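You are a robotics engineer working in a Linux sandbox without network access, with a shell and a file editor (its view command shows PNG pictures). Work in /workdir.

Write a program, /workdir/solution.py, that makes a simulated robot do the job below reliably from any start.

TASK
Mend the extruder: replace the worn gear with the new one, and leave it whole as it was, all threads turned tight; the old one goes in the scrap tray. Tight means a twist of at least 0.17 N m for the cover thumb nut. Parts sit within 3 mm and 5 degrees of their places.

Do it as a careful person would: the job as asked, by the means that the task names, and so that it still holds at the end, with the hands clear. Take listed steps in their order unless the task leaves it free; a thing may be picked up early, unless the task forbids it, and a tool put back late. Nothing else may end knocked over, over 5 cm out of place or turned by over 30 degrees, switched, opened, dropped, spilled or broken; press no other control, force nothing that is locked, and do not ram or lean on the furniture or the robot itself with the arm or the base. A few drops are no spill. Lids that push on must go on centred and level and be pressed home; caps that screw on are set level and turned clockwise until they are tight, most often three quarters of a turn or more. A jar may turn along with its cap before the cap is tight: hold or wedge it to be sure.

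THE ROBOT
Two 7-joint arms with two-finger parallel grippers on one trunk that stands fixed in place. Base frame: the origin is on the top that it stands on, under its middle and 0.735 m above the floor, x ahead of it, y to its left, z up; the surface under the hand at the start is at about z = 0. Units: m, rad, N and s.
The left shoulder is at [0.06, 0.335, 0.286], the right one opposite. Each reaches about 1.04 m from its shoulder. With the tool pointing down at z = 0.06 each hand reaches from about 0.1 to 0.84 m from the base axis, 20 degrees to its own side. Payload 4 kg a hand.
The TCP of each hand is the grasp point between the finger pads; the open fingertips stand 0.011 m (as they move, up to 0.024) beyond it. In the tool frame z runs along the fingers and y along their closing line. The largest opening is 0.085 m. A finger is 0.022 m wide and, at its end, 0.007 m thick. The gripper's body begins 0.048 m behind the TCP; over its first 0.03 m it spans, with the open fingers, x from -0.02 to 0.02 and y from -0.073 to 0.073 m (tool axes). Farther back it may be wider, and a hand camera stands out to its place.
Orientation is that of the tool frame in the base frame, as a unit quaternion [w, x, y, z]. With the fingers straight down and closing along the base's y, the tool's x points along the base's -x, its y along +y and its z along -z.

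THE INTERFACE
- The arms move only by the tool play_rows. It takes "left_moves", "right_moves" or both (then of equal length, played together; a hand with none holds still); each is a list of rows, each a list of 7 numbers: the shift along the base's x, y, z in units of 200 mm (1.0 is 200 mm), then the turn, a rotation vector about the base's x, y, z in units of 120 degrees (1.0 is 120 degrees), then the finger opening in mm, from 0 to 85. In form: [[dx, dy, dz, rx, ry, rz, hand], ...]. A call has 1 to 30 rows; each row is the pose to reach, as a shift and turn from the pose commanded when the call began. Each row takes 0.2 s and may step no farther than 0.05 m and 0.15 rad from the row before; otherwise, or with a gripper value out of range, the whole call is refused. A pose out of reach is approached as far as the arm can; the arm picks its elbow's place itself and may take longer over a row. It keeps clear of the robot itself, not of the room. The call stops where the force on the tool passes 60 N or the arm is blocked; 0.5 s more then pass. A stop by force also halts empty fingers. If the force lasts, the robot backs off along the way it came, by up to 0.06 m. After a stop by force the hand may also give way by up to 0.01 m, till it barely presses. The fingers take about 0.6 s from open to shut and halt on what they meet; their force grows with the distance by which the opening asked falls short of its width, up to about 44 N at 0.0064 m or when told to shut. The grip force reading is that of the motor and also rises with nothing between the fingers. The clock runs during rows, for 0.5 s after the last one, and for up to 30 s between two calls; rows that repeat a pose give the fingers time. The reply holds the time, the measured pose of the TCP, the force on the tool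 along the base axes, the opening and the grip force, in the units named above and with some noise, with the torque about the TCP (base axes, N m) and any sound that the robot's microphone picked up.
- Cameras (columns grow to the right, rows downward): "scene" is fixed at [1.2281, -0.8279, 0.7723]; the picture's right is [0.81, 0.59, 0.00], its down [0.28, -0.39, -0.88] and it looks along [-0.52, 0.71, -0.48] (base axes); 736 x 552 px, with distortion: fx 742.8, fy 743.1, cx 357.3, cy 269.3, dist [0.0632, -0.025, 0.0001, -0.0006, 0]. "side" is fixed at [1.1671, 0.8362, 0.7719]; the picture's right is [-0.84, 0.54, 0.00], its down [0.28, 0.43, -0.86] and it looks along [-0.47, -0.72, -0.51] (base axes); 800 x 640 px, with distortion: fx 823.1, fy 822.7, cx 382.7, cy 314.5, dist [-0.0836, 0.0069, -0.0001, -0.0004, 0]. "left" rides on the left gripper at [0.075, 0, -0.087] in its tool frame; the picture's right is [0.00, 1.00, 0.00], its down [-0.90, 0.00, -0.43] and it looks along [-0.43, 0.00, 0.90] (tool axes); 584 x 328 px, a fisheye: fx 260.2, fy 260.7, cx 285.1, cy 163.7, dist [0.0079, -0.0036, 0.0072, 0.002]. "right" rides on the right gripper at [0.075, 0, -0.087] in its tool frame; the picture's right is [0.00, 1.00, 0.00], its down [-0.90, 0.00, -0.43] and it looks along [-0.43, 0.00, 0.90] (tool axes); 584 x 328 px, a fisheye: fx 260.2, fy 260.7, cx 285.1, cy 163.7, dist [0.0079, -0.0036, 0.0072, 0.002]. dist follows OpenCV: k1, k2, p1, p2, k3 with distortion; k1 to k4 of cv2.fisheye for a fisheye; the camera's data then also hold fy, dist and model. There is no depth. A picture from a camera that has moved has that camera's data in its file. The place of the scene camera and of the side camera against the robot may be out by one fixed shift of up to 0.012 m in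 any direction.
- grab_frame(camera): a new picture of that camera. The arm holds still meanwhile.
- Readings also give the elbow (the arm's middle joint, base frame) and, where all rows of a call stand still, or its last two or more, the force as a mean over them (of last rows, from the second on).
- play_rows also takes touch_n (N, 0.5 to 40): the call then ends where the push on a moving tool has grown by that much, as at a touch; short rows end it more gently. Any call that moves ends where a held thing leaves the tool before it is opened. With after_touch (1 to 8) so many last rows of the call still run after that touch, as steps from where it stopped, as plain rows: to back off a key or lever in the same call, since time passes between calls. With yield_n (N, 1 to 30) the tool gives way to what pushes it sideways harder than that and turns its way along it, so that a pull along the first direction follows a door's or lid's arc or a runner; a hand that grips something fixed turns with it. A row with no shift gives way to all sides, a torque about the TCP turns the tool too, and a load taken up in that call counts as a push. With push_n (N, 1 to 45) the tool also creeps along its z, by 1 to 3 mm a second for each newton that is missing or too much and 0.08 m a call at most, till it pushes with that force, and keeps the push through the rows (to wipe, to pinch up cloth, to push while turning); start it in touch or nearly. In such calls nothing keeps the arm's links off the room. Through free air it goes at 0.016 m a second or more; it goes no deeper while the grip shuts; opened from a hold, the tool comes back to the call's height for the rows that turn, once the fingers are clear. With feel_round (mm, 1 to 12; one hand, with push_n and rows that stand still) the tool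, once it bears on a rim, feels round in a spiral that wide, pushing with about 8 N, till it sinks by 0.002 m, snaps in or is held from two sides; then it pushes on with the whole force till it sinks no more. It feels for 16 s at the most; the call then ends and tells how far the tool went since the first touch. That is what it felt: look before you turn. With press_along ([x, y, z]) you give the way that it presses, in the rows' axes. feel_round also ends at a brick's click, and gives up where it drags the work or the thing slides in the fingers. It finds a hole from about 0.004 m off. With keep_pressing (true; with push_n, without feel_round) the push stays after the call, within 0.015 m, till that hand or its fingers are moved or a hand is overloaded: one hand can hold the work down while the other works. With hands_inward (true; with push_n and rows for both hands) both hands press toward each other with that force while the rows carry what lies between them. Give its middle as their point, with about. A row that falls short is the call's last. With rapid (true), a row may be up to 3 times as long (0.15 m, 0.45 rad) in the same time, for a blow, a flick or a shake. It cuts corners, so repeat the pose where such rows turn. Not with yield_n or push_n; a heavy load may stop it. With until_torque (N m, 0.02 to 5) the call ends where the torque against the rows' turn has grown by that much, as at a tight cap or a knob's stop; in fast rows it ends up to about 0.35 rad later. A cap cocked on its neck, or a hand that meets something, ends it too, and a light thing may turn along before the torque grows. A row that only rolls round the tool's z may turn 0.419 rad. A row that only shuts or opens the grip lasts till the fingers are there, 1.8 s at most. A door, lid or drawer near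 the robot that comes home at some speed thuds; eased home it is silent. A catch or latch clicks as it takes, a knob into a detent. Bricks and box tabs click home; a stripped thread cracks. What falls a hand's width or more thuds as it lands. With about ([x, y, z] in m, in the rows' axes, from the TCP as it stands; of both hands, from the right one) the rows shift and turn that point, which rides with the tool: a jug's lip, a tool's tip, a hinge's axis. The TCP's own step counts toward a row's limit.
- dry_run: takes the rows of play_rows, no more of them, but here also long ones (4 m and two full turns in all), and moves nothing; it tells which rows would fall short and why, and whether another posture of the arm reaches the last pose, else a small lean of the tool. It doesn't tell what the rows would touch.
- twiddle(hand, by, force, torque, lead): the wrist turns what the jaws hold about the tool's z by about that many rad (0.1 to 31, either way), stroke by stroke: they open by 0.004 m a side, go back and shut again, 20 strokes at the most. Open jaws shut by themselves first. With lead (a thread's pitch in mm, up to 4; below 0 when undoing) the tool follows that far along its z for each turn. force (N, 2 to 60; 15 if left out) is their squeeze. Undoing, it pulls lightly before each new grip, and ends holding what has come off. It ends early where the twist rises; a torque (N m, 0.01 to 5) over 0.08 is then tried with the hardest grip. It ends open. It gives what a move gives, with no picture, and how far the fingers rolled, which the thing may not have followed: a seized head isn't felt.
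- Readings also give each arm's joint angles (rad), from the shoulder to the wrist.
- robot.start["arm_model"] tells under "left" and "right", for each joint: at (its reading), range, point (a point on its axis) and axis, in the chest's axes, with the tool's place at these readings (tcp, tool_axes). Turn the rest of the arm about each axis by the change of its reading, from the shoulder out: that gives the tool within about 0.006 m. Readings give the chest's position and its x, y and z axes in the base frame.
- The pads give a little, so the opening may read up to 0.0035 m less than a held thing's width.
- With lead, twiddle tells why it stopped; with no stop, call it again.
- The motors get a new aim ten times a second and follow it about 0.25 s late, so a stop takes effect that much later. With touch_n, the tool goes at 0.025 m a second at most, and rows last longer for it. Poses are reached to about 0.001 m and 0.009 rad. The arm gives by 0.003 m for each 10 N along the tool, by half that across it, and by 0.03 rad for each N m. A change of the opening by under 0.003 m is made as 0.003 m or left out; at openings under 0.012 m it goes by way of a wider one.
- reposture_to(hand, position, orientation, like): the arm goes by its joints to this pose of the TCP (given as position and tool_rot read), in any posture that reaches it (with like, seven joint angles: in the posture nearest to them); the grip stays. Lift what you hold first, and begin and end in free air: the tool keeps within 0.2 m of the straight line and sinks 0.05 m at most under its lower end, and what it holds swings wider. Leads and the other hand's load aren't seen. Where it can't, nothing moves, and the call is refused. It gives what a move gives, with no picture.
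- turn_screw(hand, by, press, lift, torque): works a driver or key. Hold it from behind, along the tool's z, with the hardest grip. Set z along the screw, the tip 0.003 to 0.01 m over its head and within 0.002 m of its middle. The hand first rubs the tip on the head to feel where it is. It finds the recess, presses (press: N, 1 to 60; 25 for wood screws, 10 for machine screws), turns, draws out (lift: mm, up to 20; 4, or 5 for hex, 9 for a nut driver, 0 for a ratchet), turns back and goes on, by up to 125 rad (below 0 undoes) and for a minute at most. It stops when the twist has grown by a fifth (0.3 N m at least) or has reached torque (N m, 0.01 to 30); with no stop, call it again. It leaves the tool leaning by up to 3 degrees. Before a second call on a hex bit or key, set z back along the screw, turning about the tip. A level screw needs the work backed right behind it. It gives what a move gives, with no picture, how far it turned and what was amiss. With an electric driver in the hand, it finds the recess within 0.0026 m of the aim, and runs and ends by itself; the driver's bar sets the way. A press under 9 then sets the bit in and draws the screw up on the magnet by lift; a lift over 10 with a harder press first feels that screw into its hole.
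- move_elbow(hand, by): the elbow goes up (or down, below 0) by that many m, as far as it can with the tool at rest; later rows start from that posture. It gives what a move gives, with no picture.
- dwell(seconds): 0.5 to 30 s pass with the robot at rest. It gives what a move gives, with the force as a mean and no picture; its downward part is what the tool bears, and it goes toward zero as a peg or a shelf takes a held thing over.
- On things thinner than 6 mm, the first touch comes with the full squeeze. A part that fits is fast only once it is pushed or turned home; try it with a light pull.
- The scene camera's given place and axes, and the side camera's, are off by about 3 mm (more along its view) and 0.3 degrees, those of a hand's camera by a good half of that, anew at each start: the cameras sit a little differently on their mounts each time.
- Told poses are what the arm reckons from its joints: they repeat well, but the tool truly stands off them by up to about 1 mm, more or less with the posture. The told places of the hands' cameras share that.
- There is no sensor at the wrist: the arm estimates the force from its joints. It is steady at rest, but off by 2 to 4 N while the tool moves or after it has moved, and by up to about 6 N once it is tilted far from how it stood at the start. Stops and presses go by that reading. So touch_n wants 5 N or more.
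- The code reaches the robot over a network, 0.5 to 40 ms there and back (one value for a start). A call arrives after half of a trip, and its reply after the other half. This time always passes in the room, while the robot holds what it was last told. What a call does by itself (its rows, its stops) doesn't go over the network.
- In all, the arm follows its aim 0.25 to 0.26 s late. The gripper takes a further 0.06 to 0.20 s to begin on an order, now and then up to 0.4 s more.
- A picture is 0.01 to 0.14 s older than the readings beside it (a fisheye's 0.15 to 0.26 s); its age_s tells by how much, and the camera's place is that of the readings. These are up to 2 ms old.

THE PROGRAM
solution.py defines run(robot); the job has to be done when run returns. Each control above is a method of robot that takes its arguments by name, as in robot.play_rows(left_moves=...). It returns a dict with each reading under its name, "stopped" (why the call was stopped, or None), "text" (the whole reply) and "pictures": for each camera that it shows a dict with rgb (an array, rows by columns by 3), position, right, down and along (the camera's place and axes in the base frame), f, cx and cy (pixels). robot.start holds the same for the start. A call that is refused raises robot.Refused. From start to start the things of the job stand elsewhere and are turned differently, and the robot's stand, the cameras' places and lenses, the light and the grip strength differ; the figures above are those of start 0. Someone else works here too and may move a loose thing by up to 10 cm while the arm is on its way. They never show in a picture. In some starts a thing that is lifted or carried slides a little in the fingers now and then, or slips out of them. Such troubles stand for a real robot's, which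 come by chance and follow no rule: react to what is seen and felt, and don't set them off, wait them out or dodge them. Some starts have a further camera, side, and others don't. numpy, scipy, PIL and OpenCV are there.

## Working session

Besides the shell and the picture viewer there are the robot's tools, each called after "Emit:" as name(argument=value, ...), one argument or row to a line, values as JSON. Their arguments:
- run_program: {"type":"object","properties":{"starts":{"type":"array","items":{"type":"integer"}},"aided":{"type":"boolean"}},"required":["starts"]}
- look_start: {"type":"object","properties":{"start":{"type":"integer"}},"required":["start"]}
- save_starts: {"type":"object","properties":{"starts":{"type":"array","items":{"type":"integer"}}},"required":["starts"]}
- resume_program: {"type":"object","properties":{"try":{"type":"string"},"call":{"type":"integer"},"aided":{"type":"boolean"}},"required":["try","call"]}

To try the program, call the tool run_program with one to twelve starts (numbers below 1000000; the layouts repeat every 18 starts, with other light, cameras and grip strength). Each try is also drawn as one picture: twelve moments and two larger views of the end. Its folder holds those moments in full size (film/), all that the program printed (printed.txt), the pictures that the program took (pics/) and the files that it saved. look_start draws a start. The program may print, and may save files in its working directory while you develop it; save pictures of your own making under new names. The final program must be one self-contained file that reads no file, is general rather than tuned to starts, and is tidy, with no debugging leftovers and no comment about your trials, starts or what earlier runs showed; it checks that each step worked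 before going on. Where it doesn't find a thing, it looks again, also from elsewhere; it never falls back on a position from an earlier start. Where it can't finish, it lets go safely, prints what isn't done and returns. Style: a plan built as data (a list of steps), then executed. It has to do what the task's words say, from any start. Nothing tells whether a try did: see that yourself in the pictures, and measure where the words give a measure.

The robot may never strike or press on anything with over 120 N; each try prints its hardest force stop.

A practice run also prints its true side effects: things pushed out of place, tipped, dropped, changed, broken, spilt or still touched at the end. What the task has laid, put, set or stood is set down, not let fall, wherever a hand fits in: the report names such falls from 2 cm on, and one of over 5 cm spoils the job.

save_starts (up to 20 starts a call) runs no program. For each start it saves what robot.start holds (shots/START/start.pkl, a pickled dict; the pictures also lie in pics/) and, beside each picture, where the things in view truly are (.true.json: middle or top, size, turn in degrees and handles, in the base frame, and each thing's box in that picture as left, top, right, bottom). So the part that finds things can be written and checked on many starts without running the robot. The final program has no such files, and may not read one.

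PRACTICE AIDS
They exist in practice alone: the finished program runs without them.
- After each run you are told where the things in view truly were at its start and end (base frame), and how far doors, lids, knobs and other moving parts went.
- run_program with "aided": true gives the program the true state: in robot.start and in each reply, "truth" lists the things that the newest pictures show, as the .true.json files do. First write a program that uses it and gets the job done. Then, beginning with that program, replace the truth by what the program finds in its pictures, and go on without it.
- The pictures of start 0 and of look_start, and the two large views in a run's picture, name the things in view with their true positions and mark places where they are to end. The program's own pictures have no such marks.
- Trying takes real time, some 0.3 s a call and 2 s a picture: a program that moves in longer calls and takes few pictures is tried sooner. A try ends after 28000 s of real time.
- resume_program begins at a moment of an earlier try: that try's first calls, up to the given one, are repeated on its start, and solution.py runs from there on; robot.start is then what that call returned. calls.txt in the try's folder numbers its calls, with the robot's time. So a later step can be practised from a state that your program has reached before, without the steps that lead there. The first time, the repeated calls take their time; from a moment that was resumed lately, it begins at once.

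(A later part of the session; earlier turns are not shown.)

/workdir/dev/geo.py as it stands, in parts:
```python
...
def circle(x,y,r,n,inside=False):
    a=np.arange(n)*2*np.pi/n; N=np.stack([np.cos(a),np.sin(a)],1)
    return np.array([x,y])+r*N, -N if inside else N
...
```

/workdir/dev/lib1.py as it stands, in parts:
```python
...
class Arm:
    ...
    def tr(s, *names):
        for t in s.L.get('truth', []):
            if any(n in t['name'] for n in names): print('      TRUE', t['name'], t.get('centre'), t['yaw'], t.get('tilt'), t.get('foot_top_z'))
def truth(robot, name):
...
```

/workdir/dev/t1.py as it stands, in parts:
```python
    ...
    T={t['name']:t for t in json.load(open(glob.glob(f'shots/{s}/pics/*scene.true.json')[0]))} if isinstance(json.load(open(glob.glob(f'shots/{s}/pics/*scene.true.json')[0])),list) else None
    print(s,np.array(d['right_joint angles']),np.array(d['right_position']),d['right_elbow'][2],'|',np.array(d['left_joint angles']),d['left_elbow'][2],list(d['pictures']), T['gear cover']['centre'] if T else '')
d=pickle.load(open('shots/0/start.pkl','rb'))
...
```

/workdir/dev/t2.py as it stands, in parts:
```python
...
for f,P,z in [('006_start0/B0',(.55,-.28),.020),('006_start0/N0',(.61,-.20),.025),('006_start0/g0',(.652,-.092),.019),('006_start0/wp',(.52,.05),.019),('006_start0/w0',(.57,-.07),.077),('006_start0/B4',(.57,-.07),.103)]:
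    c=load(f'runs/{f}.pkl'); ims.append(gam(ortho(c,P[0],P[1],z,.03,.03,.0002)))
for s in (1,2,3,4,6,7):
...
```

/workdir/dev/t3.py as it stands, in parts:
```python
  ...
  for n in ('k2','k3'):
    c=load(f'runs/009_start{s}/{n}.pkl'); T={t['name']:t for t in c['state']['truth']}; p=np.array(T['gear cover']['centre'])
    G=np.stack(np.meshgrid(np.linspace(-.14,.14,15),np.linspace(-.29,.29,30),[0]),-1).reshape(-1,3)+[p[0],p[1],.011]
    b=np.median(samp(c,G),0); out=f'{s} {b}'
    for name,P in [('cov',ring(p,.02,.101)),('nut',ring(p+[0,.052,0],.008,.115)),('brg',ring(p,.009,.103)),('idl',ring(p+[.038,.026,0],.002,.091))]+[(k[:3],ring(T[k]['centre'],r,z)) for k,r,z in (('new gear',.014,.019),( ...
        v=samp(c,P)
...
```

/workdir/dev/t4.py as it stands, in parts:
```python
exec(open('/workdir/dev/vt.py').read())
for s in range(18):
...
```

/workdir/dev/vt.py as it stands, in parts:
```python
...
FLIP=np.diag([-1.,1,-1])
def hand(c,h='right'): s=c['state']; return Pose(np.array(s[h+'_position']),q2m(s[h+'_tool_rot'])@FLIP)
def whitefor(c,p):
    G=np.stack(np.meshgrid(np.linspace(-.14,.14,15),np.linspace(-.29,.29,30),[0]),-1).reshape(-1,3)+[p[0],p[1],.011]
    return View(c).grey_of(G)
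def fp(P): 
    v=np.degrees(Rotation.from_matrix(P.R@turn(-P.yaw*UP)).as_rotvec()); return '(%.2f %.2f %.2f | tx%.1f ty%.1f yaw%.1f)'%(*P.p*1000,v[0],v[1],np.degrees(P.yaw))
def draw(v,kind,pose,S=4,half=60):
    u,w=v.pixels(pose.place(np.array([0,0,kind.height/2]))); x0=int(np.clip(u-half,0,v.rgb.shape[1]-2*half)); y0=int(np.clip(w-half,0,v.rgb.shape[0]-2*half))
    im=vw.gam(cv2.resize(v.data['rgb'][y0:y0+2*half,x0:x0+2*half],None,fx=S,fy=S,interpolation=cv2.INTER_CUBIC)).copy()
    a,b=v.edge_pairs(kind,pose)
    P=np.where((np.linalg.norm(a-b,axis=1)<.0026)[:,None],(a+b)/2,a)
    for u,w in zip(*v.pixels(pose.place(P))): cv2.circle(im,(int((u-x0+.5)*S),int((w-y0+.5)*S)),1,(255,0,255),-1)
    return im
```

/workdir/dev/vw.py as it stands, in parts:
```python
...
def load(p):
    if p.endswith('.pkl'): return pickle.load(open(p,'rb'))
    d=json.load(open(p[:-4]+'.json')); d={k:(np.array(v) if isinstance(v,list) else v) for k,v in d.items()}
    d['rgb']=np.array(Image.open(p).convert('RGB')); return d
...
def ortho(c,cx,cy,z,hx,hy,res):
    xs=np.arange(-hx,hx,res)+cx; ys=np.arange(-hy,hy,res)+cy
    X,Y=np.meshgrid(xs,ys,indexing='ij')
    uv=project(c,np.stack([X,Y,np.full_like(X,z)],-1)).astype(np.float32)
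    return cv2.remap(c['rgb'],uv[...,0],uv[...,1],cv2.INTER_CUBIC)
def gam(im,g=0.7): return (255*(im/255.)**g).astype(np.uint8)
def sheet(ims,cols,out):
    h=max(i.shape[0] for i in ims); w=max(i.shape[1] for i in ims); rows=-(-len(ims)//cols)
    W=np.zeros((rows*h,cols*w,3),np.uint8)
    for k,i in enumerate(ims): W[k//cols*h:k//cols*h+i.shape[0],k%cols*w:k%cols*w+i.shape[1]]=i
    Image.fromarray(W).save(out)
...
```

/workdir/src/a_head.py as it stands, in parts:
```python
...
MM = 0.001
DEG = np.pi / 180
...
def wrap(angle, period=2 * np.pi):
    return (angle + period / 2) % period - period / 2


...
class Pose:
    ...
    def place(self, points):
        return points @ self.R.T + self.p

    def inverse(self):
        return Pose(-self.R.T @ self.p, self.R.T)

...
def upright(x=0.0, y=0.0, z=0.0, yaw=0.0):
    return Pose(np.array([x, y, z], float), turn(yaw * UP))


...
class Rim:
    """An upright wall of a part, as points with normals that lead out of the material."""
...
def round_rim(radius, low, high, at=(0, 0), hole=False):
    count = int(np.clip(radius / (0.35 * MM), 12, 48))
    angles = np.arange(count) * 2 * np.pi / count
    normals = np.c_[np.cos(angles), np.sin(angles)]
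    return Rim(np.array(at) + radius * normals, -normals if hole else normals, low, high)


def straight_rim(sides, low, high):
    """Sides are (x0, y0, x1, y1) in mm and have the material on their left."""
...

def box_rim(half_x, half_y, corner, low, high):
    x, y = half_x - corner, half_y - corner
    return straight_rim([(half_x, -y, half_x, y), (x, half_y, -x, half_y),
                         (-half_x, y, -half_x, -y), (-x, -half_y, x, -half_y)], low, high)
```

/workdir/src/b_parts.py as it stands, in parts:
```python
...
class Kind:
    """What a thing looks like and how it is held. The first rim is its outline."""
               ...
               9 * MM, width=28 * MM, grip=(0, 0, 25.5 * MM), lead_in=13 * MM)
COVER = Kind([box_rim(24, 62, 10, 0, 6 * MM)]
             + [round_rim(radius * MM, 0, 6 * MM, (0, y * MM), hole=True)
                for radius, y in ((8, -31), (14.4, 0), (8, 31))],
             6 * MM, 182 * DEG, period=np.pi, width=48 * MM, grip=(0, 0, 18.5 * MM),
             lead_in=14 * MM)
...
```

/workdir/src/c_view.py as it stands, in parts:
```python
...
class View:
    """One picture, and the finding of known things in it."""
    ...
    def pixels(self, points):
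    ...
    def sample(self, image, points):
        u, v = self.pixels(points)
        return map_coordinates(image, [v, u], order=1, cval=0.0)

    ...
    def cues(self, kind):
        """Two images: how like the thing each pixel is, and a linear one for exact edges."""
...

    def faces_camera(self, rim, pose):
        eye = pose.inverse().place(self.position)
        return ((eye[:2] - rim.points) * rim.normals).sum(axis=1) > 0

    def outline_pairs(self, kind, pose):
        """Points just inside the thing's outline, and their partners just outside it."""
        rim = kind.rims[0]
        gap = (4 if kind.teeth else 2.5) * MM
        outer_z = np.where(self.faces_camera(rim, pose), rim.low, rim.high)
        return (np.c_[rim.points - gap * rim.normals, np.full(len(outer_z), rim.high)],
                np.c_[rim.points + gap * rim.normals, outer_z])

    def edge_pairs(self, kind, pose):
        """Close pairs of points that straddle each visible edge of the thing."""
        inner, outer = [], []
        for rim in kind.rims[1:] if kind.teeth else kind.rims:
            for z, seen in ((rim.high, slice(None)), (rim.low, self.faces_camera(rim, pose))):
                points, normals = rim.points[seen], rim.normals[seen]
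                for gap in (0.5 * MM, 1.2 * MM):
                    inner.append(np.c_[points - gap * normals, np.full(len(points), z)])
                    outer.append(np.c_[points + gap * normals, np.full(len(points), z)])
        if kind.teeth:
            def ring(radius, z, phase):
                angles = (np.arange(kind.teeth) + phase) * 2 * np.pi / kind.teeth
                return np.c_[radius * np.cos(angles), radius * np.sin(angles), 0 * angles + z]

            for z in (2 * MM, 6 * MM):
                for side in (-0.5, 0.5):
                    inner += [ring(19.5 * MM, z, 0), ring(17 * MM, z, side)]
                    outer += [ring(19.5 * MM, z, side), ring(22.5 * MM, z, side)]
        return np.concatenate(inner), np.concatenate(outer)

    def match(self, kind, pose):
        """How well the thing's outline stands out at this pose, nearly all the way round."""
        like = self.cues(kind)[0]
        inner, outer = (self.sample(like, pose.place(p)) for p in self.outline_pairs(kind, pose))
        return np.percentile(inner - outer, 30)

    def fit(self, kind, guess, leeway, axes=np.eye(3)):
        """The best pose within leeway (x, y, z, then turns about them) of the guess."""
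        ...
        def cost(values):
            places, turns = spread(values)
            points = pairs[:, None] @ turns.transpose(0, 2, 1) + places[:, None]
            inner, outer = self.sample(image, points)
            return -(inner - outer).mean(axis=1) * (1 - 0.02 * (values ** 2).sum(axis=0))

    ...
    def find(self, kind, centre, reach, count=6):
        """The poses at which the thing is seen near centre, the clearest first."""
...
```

```bash
cd /workdir; cat > dev/t5.py <<'E'
exec(open('/workdir/dev/vt.py').read())
CAL={}
for s in (1,2,3,4,6,7,8):
    cs=[vw.load(f'runs/009_start{s}/{n}.pkl') for n in ('k1','k2','k3','k0','s0')]
    T={t['name']:t for t in cs[0]['state']['truth']}; p=np.array(T['gear cover']['centre'])
    w=whitefor(cs[2],p); F=[]; t=time.time()
    for c in cs:
        v=View(c,w); F.append(v.fit(COVER,upright(p[0],p[1],.095),[5*MM,5*MM,6*MM,0,0,3*DEG]))
    H=[hand(c) for c in cs]
    A=np.concatenate([np.c_[np.eye(2),-h.R[:2,:2]] for h in H[:3]]); b=np.concatenate([f.p[:2] for f in F[:3]])
    x=np.linalg.lstsq(A,b,rcond=None)[0]; tz=.095-np.mean([f.p[2] for f in F[:3]])
    sh=np.r_[x[2:],tz]; CAL[s]=(w,sh,x[:2])
    print(s,'c-true',(x[:2]-p[:2])*1000,'shift',sh*1000,'t%.1f'%(time.time()-t),' '.join(str(np.r_[(f.p+h.R@sh-np.r_[x[:2],.095])*1000,np.degrees(f.yaw)]) for f,h in zip(F,H)))
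pickle.dump(CAL,open('dev/cal9.pkl','wb'))
E
python3 dev/t5.py
cat > dev/t6.py <<'E'
exec(open('/workdir/dev/vt.py').read())
CAL=pickle.load(open('dev/cal9.pkl','rb')); ims=[]
for s in (3,4,6,7,8):
    w,sh,cc=CAL[s]
    for n in ('g0','h0','p0','h1','p1','h2','p2'):
        c=vw.load(f'runs/009_start{s}/{n}.pkl'); T={t['name']:t for t in c['state']['truth']}; g=T['new gear']
        hh='right' if np.linalg.norm(np.array(c['state']['right_position'])-c['position'])<.12 else 'left'
        H=hand(c,hh); v=View(c,w,H.R@sh if hh=='right' else 0); t=time.time()
        tp=upright(g['centre'][0],g['centre'][1],g['foot_top_z'][0],g['yaw']*DEG)
        if n[0]=='h':
            f=v.fit(NEW_GEAR,H@upright(0,0,-.0345),[6*MM,1.5*MM,7*MM,0,6*DEG,10*DEG],H.R)
            print(s,n,hh[0],'inhand',fp(H.inverse()@f),'true',fp(H.inverse()@tp),g['tilt'],'dyaw %.1f'%np.degrees(wrap(f.yaw-tp.yaw,18*DEG)),'m%.2f t%.1f'%(v.match(NEW_GEAR,f),time.time()-t)); ims.append(draw(v,NEW_GEAR,f,3,55))
        else:
            F=v.find(NEW_GEAR,upright(H.p[0],H.p[1],.011),(.05,.05)); f=F[0]
            f2=v.fit(NEW_GEAR,f,[3*MM,3*MM,5*MM,0,0,3*DEG])
            print(s,n,hh[0],len(F),(f.p-tp.p)*1000,(f2.p-tp.p)*1000,'dyaw %.1f'%np.degrees(wrap(f.yaw-tp.yaw,18*DEG)),'m%.2f t%.1f'%(v.match(NEW_GEAR,f),time.time()-t))
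vw.sheet(ims,5,'v/a.png')
E
python3 dev/t6.py
```

```text
1 c-true [-0.19  1.31] shift [-1.13  0.36 -0.14] t0.5 [-0.32 -0.37  0.28  0.14] [0.34 0.02 0.03 0.13] [-0.02  0.34 -0.31  0.07] [-0.17 -0.95 -0.53  0.1 ] [ 0.26 -1.23  0.05  0.32]
2 c-true [-0.34 -0.39] shift [3.08 1.04 0.51] t0.5 [-0.36 -0.04  0.29  0.04] [ 0.2  -0.16  0.37  0.15] [ 0.16  0.2  -0.66 -0.28] [0.04 0.03 0.4  0.07] [-0.53  0.43  0.81  0.21]
3 c-true [ 0.51 -0.98] shift [ 1.09  0.56 -2.71] t0.6 [-0.01 -0.37  1.08  0.  ] [ 0.18  0.19 -0.14  0.11] [-0.19  0.18 -0.95  0.28] [-0.28 -0.37  0.43  0.  ] [-0.46 -0.67 -0.15  0.2 ]
4 c-true [-1.04 -0.62] shift [ 1.95 -2.85 -1.8 ] t0.6 [-0.58 -0.23  0.33 -0.  ] [ 0.4  -0.17 -0.19  0.19] [ 0.17  0.41 -0.14 -0.24] [-0.67 -0.87 -1.26 -0.03] [-0.48 -0.62 -1.09  0.02]
6 c-true [-0.05  0.2 ] shift [ 1.25 -0.3  -2.  ] t0.5 [-0.4  -0.26 -0.19  0.06] [ 0.33 -0.06  0.62  0.23] [ 0.07  0.32 -0.43 -0.46] [ 0.4  -0.48  0.4  -0.17] [-0.04 -0.27  0.5   0.1 ]
7 c-true [-0.19 -0.47] shift [ 0.25 -0.99  1.27] t0.6 [-0.53 -0.22 -0.16 -0.07] [ 0.37 -0.16  1.12  0.2 ] [ 0.16  0.37 -0.96 -0.24] [-0.15 -0.77 -1.17 -0.07] [ 0.85 -0.89  0.8   0.02]
8 c-true [0.94 1.1 ] shift [ 0.21 -1.8   0.38] t0.5 [-0.48 -0.24 -0.09 -0.02] [ 0.36 -0.12  0.47  0.37] [ 0.12  0.36 -0.39 -0.35] [-0.5  -0.57 -0.49 -0.05] [-0.01 -0.29  1.32  0.14]
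3 g0 r 1 [ 2.09 -1.21  0.  ] [ 1.6  -1.22  1.1 ] dyaw -0.1 m1.00 t0.2
3 h0 r inhand (-1.72 -0.67 -27.82 | tx-0.0 ty-4.3 yaw-0.8) true (0.03 0.20 -34.20 | tx-0.0 ty0.1 yaw161.3) 0 dyaw -0.0 m0.00 t0.1
3 p0 r 1 [ 1.28 -0.93  0.  ] [ 0.58 -0.93  1.41] dyaw -0.1 m1.00 t0.2
3 h1 r inhand (-2.35 -0.68 -27.98 | tx-0.0 ty-4.7 yaw-0.1) true (-0.24 0.59 -34.50 | tx0.0 ty-0.1 yaw162.3) 0 dyaw -0.4 m0.00 t0.1
3 p1 r 1 [ 2.1  -1.24  0.  ] [ 1.87 -1.28  0.58] dyaw -0.7 m1.00 t0.2
3 h2 r inhand (-1.53 -0.86 -27.57 | tx-0.0 ty-5.2 yaw-0.3) true (0.37 -0.02 -34.50 | tx0.1 ty-0.1 yaw162.3) 0 dyaw -0.6 m0.00 t0.2
3 p2 r 1 [ 1.34 -1.38  0.  ] [ 0.75 -1.35  1.32] dyaw -0.6 m1.00 t0.2
4 g0 r 1 [-1.44 -0.79  0.  ] [-1.43 -0.81 -0.05] dyaw 0.2 m1.00 t0.2
4 h0 r inhand (-2.02 -1.49 -28.25 | tx0.1 ty-5.8 yaw1.0) true (-0.10 -0.50 -34.70 | tx-0.2 ty-0.0 yaw91.2) 0 dyaw -0.1 m0.03 t0.1
4 p0 r 1 [-0.08 -1.78  0.  ] [-0.07 -1.89 -0.24] dyaw 0.2 m1.00 t0.2
4 h1 r inhand (-2.38 -1.23 -28.25 | tx0.0 ty-6.0 yaw0.8) true (-0.95 0.25 -34.50 | tx-0.1 ty0.1 yaw91.2) 0 dyaw -0.3 m0.03 t0.1
4 p1 r 1 [-1.44 -1.25  0.  ] [-1.44 -1.25  0.  ] dyaw 0.1 m1.00 t0.2
4 h2 r inhand (-1.89 -1.36 -27.51 | tx0.0 ty-6.0 yaw0.6) true (0.20 0.00 -34.00 | tx-0.0 ty0.2 yaw91.1) 1 dyaw -0.5 m0.01 t0.1
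4 p2 r 1 [-1.3  -0.87  0.  ] [-1.3  -1.05 -0.38] dyaw 0.3 m1.00 t0.2
6 g0 r 1 [-1.44 -0.41  0.  ] [-1.44 -0.5  -0.22] dyaw 0.2 m1.00 t0.2
6 h0 r inhand (-1.91 -0.39 -28.55 | tx-0.0 ty-6.0 yaw-0.2) true (0.15 -0.05 -34.20 | tx-0.1 ty0.1 yaw126.0) 0 dyaw -0.2 m0.00 t0.1
6 p0 r 1 [ 0.06 -0.65  0.  ] [ 0.05 -0.28  0.93] dyaw 0.2 m1.00 t0.2
6 h1 r inhand (-2.43 -0.05 -29.00 | tx0.0 ty-5.9 yaw0.1) true (-0.95 -0.45 -34.80 | tx-0.2 ty0.1 yaw126.0) 0 dyaw 0.1 m0.01 t0.1
6 p1 r 1 [ 0.03 -1.08  0.  ] [ 0.03 -0.95  0.39] dyaw -0.0 m1.00 t0.2
6 h2 r inhand (-1.98 -0.06 -28.82 | tx0.0 ty-5.6 yaw0.5) true (-0.05 0.25 -34.90 | tx-0.2 ty0.1 yaw126.0) 0 dyaw 0.5 m0.00 t0.1
6 p2 r 1 [-0.11 -1.49  0.  ] [-0.15 -1.17  0.79] dyaw 0.3 m1.00 t0.2
7 g0 r 1 [ 0.62 -0.67  0.  ] [ 0.65 -0.63 -0.01] dyaw -0.0 m1.00 t0.2
7 h0 r inhand (-2.38 -0.06 -29.20 | tx0.1 ty-5.9 yaw2.8) true (0.30 0.27 -34.50 | tx0.1 ty0.0 yaw147.8) 0 dyaw -1.0 m0.00 t0.1
7 p0 r 1 [ 0.79 -1.03  0.  ] [ 0.69 -1.07  0.22] dyaw -0.4 m1.00 t0.2
7 h1 r inhand (-1.81 -0.53 -30.49 | tx0.2 ty-6.0 yaw3.4) true (1.08 -0.11 -37.10 | tx0.1 ty-0.1 yaw148.1) 0 dyaw -0.7 m0.00 t0.1
7 p1 r 1 [ 1.39 -0.34  0.  ] [ 1.46 -0.34 -0.07] dyaw -0.8 m1.00 t0.2
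7 h2 r inhand (-2.21 -0.04 -28.39 | tx0.2 ty-6.0 yaw2.9) true (0.22 0.64 -34.60 | tx-0.1 ty0.1 yaw148.1) 0 dyaw -1.2 m0.00 t0.1
7 p2 r 1 [0.91 0.22 0.  ] [0.68 0.23 0.48] dyaw -0.6 m1.00 t0.2
8 g0 r 1 [1.46 0.83 0.  ] [1.5  0.84 0.21] dyaw -0.2 m1.00 t0.2
8 h0 r inhand (-1.23 -0.37 -28.50 | tx0.2 ty-6.0 yaw3.0) true (0.66 -1.32 -34.00 | tx0.1 ty0.1 yaw148.1) 0 dyaw -1.1 m0.00 t0.1
8 p0 r 1 [0.99 1.35 0.  ] [0.76 1.33 0.56] dyaw -0.6 m1.00 t0.2
8 h1 r inhand (-2.06 0.01 -28.28 | tx0.2 ty-6.0 yaw2.9) true (-0.54 -1.44 -34.20 | tx0.1 ty0.1 yaw147.0) 0 dyaw -0.1 m0.00 t0.1
8 p1 r 1 [1.28 1.08 0.  ] [1.21 1.09 0.27] dyaw 0.2 m1.00 t0.2
8 h2 r inhand (-1.47 -0.07 -28.57 | tx0.2 ty-6.0 yaw3.1) true (1.01 -0.71 -34.20 | tx0.1 ty0.0 yaw147.0) 0 dyaw 0.0 m0.00 t0.1
8 p2 r 1 [0.75 1.34 0.  ] [0.7  1.33 0.36] dyaw 0.4 m1.00 t0.2
```

View /workdir/v/a.png

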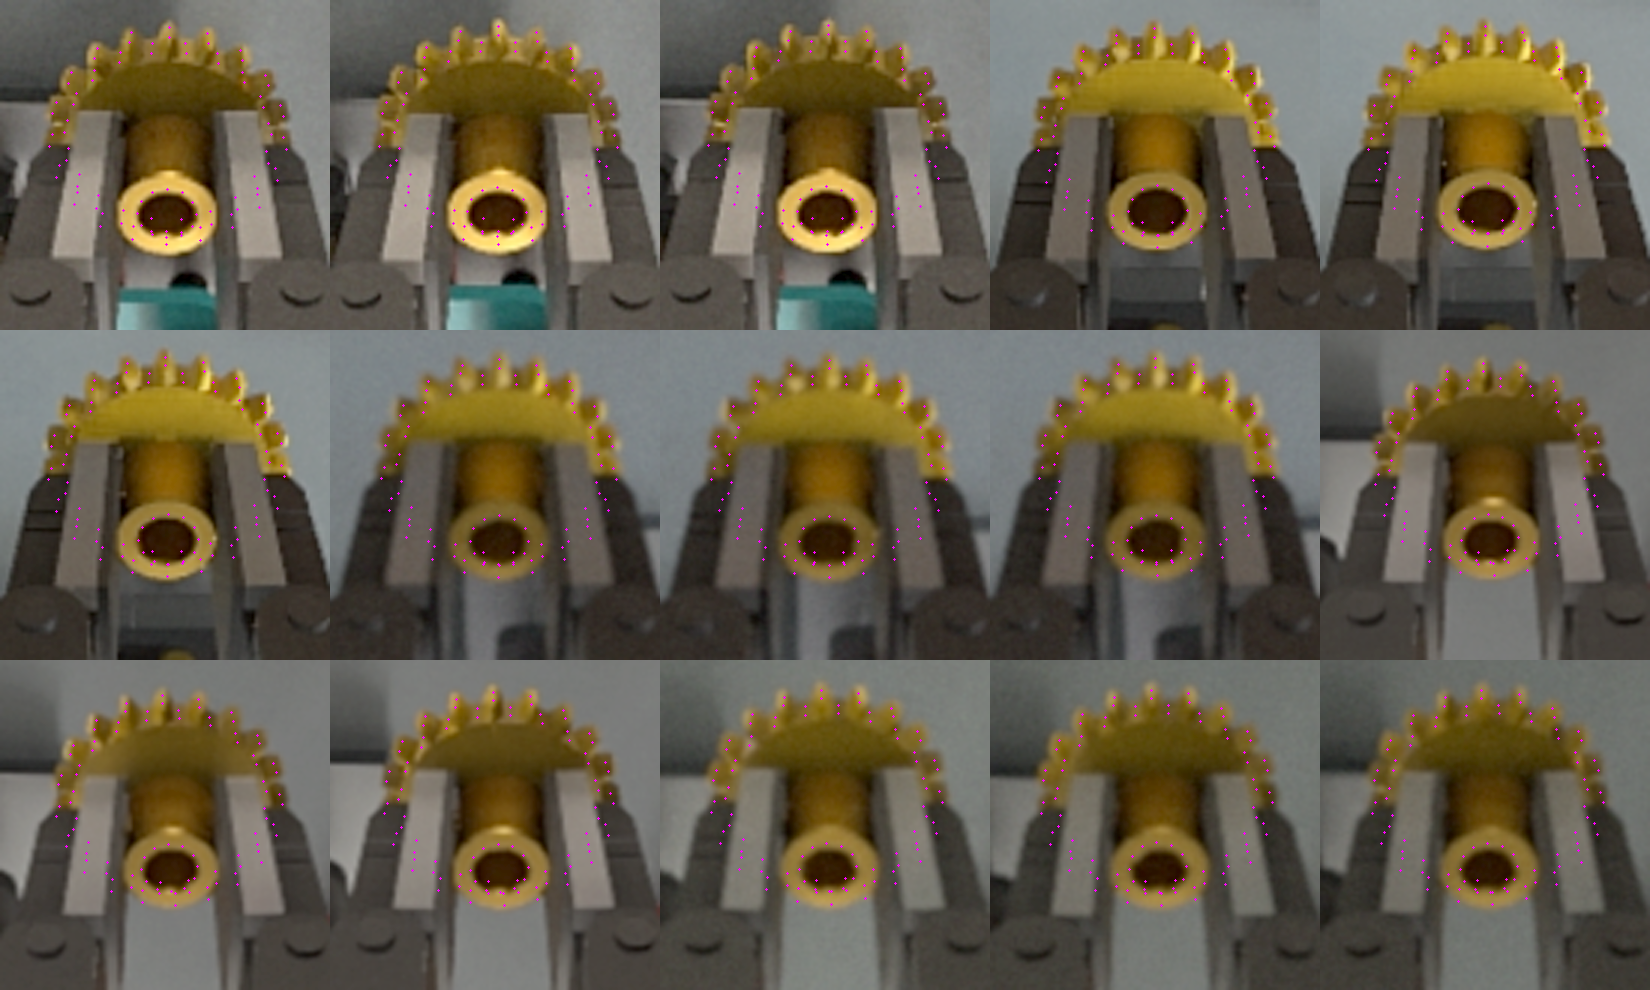

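```bash
cd /workdir; cat > dev/t7.py <<'E'
exec(open('/workdir/dev/vt.py').read())
CAL=pickle.load(open('dev/cal9.pkl','rb')); ims=[]
for s in (2,7):
    w,sh,cc=CAL[s]
    for n in ('k1','k2','k3'):
        c=vw.load(f'runs/009_start{s}/{n}.pkl'); v=View(c,w)
        f=v.fit(COVER,upright(*cc,.095),[5*MM,5*MM,6*MM,0,0,3*DEG])
        c2=dict(c); cue=v.cues(COVER)[1]
        im=vw.ortho(c,f.p[0],f.p[1],f.p[2]+.006,.036,.072,.00016); im=vw.gam(im).copy()
        for r in COVER.rims:
            for p in f.place(np.c_[r.points,0*r.points[:,0]]): cv2.circle(im,(int((p[1]-f.p[1]+.072)/.00016),int((p[0]-f.p[0]+.036)/.00016)),1,(255,0,0),-1)
        ims.append(im)
vw.sheet([ims[i] for i in (0,3,1,4,2,5)],2,'v/a.png')
E
python3 dev/t7.py
```

```text
(no output)
```

View /workdir/v/a.png

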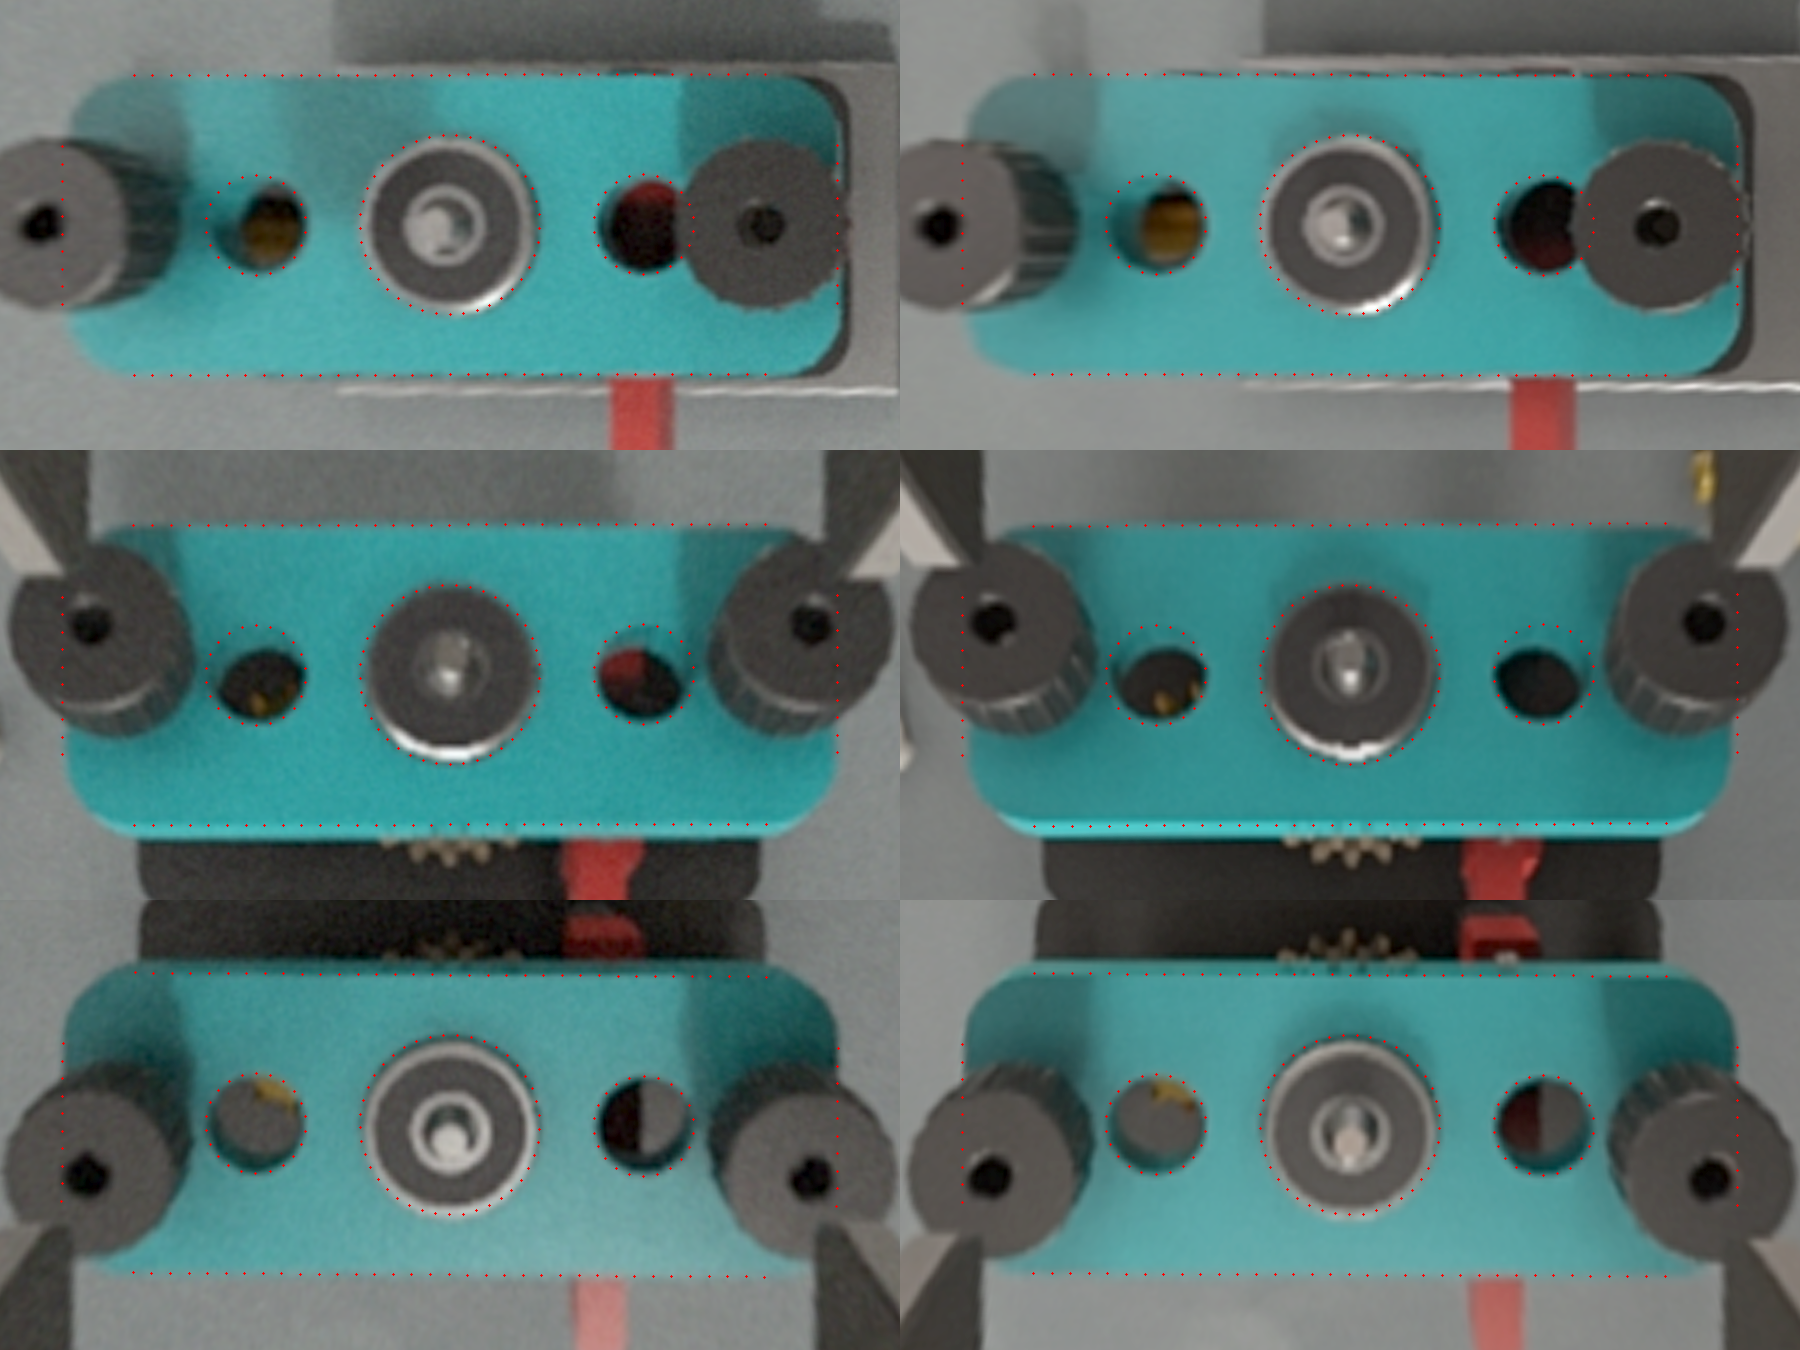

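```bash
cd /workdir; python3 - <<'E'
s=open('src/a_head.py').read()
i=s.index('def box_rim')
s=s[:i]+'''def box_rim(half_x, half_y, corner, low, high):
    """A rectangle with round corners, given in mm."""
    x, y = half_x - corner, half_y - corner
    sides = straight_rim([(half_x, -y, half_x, y), (x, half_y, -x, half_y),
                          (-half_x, y, -half_x, -y), (-x, -half_y, x, -half_y)], low, high)
    arcs = round_rim(corner * MM, low, high)
    corners = arcs.points + np.sign(arcs.normals) * [x * MM, y * MM]
    return Rim(np.r_[sides.points, corners], np.r_[sides.normals, arcs.normals], low, high)

'''
s=s.replace('''    count = int(np.clip(radius / (0.35 * MM), 12, 48))
    angles = np.arange(count) * 2 * np.pi / count''','''    count = 4 * int(np.clip(radius / MM, 4, 12))
    angles = (np.arange(count) + 0.5) * 2 * np.pi / count''')
open('src/a_head.py','w').write(s)
E
cat > dev/t8.py <<'E'
exec(open('/workdir/dev/vt.py').read())
from scipy.optimize import minimize
CAL=pickle.load(open('dev/cal9.pkl','rb'))
def cov(g): return Kind([box_rim(g[0],62,g[1],0,6*MM)]+[round_rim(r*MM,0,6*MM,(0,y*MM),hole=True) for r,y in ((g[2],-g[3]),(g[4],0),(g[2],g[3]))],6*MM,182*DEG,period=np.pi)
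L=[(f'009_start{s}/{n}',CAL[s][0],(*CAL[s][2],.095)) for s in (2,3,7) for n in ('k1','k2','k3')]+[('006_start0/C0',110.,(.4625,-.2275,.02)),('006_start0/C2',110.,(.4625,-.2275,.1515)),('006_start0/C4',110.,(.57,-.07,.095))]
for f,w,p in L:
    c=vw.load(f'runs/{f}.pkl'); v=View(c,w); g0=np.array([24,11.5,7.8,31,14.3])
    q=v.fit(cov(g0),upright(*p),[5*MM,5*MM,6*MM,0,0,3*DEG]); im=v.cues(COVER)[1]
    def cost(x):
        P=upright(*(q.p+x[:3]*MM),q.yaw+x[3]*DEG); a,b=v.edge_pairs(cov(x[4:]),q)
        return -(v.sample(im,P.place(a))-v.sample(im,P.place(b))).mean()
    x0=np.r_[0,0,0,0,g0]; o=minimize(cost,x0,method='Nelder-Mead',options=dict(initial_simplex=np.r_[[x0],x0+.3*np.eye(9)],xatol=.01,fatol=1e-6,maxfev=3000))
    print(f,o.x)
E
python3 dev/t8.py
```

```text
009_start2/k1 [-0.03  0.09  0.41 -0.08 23.78 10.29  7.85 30.65 14.5 ]
009_start2/k2 [-0.34  0.03 -0.81  0.15 24.48 11.29  7.59 30.89 14.39]
009_start2/k3 [-0.06  0.07  0.08  0.01 23.93 11.32  8.   30.89 14.44]
009_start3/k1 [ 0.01 -0.01  0.22 -0.03 23.81 10.31  7.84 30.72 14.42]
009_start3/k2 [-0.36 -0.03 -0.63  0.04 24.32 10.84  7.79 30.9  14.39]
009_start3/k3 [ 0.05  0.05 -0.1   0.01 24.02 11.    8.   30.86 14.43]
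009_start7/k1 [-0.03 -0.07  0.15  0.   23.81 10.31  7.77 30.59 14.54]
009_start7/k2 [-0.71 -0.1  -1.51 -0.22 25.04 12.12  7.52 31.   14.37]
009_start7/k3 [ 0.26 -0.01 -0.46 -0.05 24.04 10.57  7.8  30.87 14.46]
006_start0/C0 [-0.01 -0.15 -0.32  0.02 24.1  11.    7.76 30.91 14.17]
006_start0/C2 [ 0.    0.11  0.39 -0.03 23.73 11.    7.99 30.75 14.43]
006_start0/C4 [-0.01  0.05  0.17 -0.01 23.86 11.11  7.74 30.86 14.67]
```

```bash
cd /workdir; sed -i 's/box_rim(24, 62, 10, 0, 6 \* MM)/box_rim(24, 62, 11, 0, 6 * MM)/; s/((8, -31), (14.4, 0), (8, 31))/((7.9, -30.9), (14.4, 0), (7.9, 30.9))/' src/b_parts.py
cat > dev/t5.py <<'E'
import sys
src=open('/workdir/dev/vt.py').read(); exec(src)
base=open('src/c_view.py').read()
var={'base':base,
 'clip':base.replace('-(inner - outer).mean','-np.maximum(inner - outer, 0).mean'),
 'sil':base.replace('(rim.high, slice(None))','(rim.high, ~self.faces_camera(rim, pose))'),
 'away':base.replace('((rim.high, slice(None)), (rim.low, self.faces_camera(rim, pose)))','((rim.high, ~self.faces_camera(rim, pose)),)'),
 'clip.5':base.replace('-(inner - outer).mean','-np.maximum(inner - outer, 0).mean').replace('(0.5 * MM, 1.2 * MM)','(0.3 * MM, 0.7 * MM)'),
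}
for name,code in var.items():
  exec(code); CAL={}; Rs=[]; S=[]
  for s in (1,2,3,4,6,7,8):
    cs=[vw.load(f'runs/009_start{s}/{n}.pkl') for n in ('k1','k2','k3','k0','s0')]
    T={t['name']:t for t in cs[0]['state']['truth']}; p=np.array(T['gear cover']['centre'])
    w=whitefor(cs[2],p); F=[]; t=time.time()
    for c in cs:
        v=View(c,w); F.append(v.fit(COVER,upright(p[0],p[1],.095),[5*MM,5*MM,6*MM,0,0,3*DEG]))
    H=[hand(c) for c in cs]
    A=np.concatenate([np.c_[np.eye(2),-h.R[:2,:2]] for h in H[:3]]); b=np.concatenate([f.p[:2] for f in F[:3]])
    x=np.linalg.lstsq(A,b,rcond=None)[0]; tz=.095-np.mean([f.p[2] for f in F[:3]])
    sh=np.r_[x[2:],tz]; CAL[s]=(w,sh,x[:2]); S.append(np.r_[x[:2]-p[:2],sh]*1000)
    Rs.append([np.r_[(f.p+h.R@sh-np.r_[x[:2],.095])*1000,np.degrees(f.yaw)] for f,h in zip(F,H)])
  print(name,'\n mean',*np.mean(Rs,0),'\n std ',*np.std(Rs,0),'\n c,shift',np.mean(S,0),np.std(S,0))
  pickle.dump(CAL,open(f'dev/cal9_{name}.pkl','wb'))
E
python3 dev/t5.py
```

```text
base 
 mean [-0.33 -0.16  0.35 -0.01] [ 0.24 -0.08  0.09  0.19] [ 0.08  0.24 -0.44 -0.19] [-0.13 -0.58 -0.33 -0.03] [-0.   -0.6   0.04  0.14] 
 std  [0.16 0.12 0.28 0.06] [0.07 0.12 0.28 0.07] [0.12 0.08 0.28 0.24] [0.34 0.27 0.53 0.09] [0.49 0.43 0.69 0.11] 
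 c,shift [-0.11  0.07  1.   -0.59 -0.74] [0.59 0.83 1.33 1.29 1.53]
clip 
 mean [-0.25 -0.08  0.41 -0.  ] [ 0.16 -0.08 -0.07  0.16] [ 0.08  0.16 -0.34 -0.16] [-0.07 -0.5  -0.24 -0.05] [ 0.07 -0.52  0.12  0.16] 
 std  [0.15 0.12 0.29 0.07] [0.07 0.12 0.26 0.1 ] [0.12 0.07 0.28 0.24] [0.35 0.24 0.51 0.08] [0.52 0.42 0.73 0.11] 
 c,shift [-0.23  0.11  0.88 -0.63 -0.65] [0.59 0.84 1.38 1.29 1.54]
sil 
 mean [-0.28 -0.08  0.48  0.01] [ 0.18 -0.1  -0.05  0.18] [ 0.1   0.18 -0.44 -0.2 ] [-0.1  -0.4   0.34 -0.04] [ 0.02 -0.32  1.01  0.16] 
 std  [0.14 0.14 0.26 0.06] [0.06 0.13 0.27 0.1 ] [0.13 0.06 0.28 0.24] [0.32 0.29 0.51 0.09] [0.5  0.45 0.73 0.1 ] 
 c,shift [-0.19  0.1   0.66 -0.63 -0.42] [0.59 0.85 1.37 1.28 1.51]
away 
 mean [-0.24 -0.01  0.56  0.02] [ 0.12 -0.11 -0.17  0.08] [ 0.11  0.12 -0.39 -0.21] [-0.07 -0.13  0.19 -0.05] [ 0.02 -0.14  1.12  0.18] 
 std  [0.13 0.13 0.3  0.08] [0.06 0.12 0.3  0.14] [0.12 0.06 0.31 0.24] [0.32 0.29 0.58 0.07] [0.49 0.52 0.97 0.15] 
 c,shift [-0.3   0.17  0.52 -0.64 -0.1 ] [0.58 0.85 1.39 1.28 1.53]
clip.5 
 mean [-0.26 -0.04  0.51  0.01] [ 0.15 -0.11 -0.08  0.18] [ 0.11  0.15 -0.42 -0.22] [-0.08 -0.46 -0.14 -0.04] [ 0.07 -0.51  0.16  0.19] 
 std  [0.14 0.13 0.25 0.07] [0.06 0.12 0.23 0.09] [0.12 0.07 0.3  0.24] [0.33 0.23 0.52 0.09] [0.51 0.44 0.7  0.14] 
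 c,shift [-0.23  0.14  0.84 -0.63 -0.64] [0.58 0.84 1.38 1.3  1.54]
```

```bash
cd /workdir; python3 - <<'E'
s=open('src/c_view.py').read()
s=s.replace('''    def faces_camera(self, rim, pose):
        eye = pose.inverse().place(self.position)
        return ((eye[:2] - rim.points) * rim.normals).sum(axis=1) > 0
''','''    def wall_seen(self, rim, pose):
        """How wide the wall looks at each point of a rim; below 0 where it faces away."""
        eye = pose.inverse().place(self.position)
        return ((eye[:2] - rim.points) * rim.normals).sum(axis=1) / eye[2] * (rim.high - rim.low)
''')
s=s.replace("np.where(self.faces_camera(rim, pose), rim.low","np.where(self.wall_seen(rim, pose) > 0, rim.low")
s=s.replace('''            for z, seen in ((rim.high, slice(None)), (rim.low, self.faces_camera(rim, pose))):
''','''            wall = self.wall_seen(rim, pose)
            wide = wall > 3 * MM
            for z, seen in ((rim.high, wide | (wall < 0.3 * MM)), (rim.low, wide)):
''')
s=s.replace("return -(inner - outer).mean(axis=1) *","return -np.maximum(inner - outer, 0).mean(axis=1) *").replace("(0.5 * MM, 1.2 * MM)","(0.4 * MM, 1.0 * MM)")
open('src/c_view.py','w').write(s)
E
sed -i "s/^var={.*/var={'base':base,}; _={/" dev/t5.py; python3 dev/t5.py
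cat > dev/t9.py <<'E'
exec(open('/workdir/dev/vt.py').read())
CAL=pickle.load(open('dev/cal9_base.pkl','rb')); ims=[]
for s,n in ((3,'h0'),(4,'h0'),(7,'h0'),(4,'p0')):
    w,sh,cc=CAL[s]; c=vw.load(f'runs/009_start{s}/{n}.pkl'); H=hand(c); v=View(c,w,H.R@sh)
    P=H@upright(0,0,-.0345) if n[0]=='h' else v.find(NEW_GEAR,upright(H.p[0],H.p[1],.011),(.05,.05))[0]
    P=Pose(P.p,H.R)
    for z,hh in ((.008,.027),(.025,.0135)):
        g=np.linspace(-hh,hh,440); X,Y=np.meshgrid(g,g,indexing='ij'); u,w_=v.pixels(P.place(np.dstack([X,Y,0*X+z])))
        im=vw.gam(cv2.remap(c['rgb'],u.astype('f'),w_.astype('f'),cv2.INTER_CUBIC)).copy()
        for r in ((17.5,21.5) if z<.01 else (4.5,8)): cv2.circle(im,(220,220),int(r*.22/hh),(0,0,255),1)
        ims.append(im)
vw.sheet(ims[::2]+ims[1::2],4,'v/a.png')
E
python3 dev/t9.py
```

```text
base 
 mean [-0.24  0.03  0.64  0.01] [ 0.1  -0.14 -0.27  0.07] [ 0.14  0.1  -0.37 -0.22] [-0.06 -0.29 -0.02 -0.08] [ 0.03 -0.25  0.95  0.17] 
 std  [0.15 0.14 0.26 0.07] [0.06 0.13 0.25 0.12] [0.13 0.07 0.29 0.23] [0.32 0.22 0.48 0.07] [0.52 0.46 0.78 0.1 ] 
 c,shift [-0.3   0.19  0.57 -0.66 -0.26] [0.57 0.85 1.39 1.29 1.54]
```

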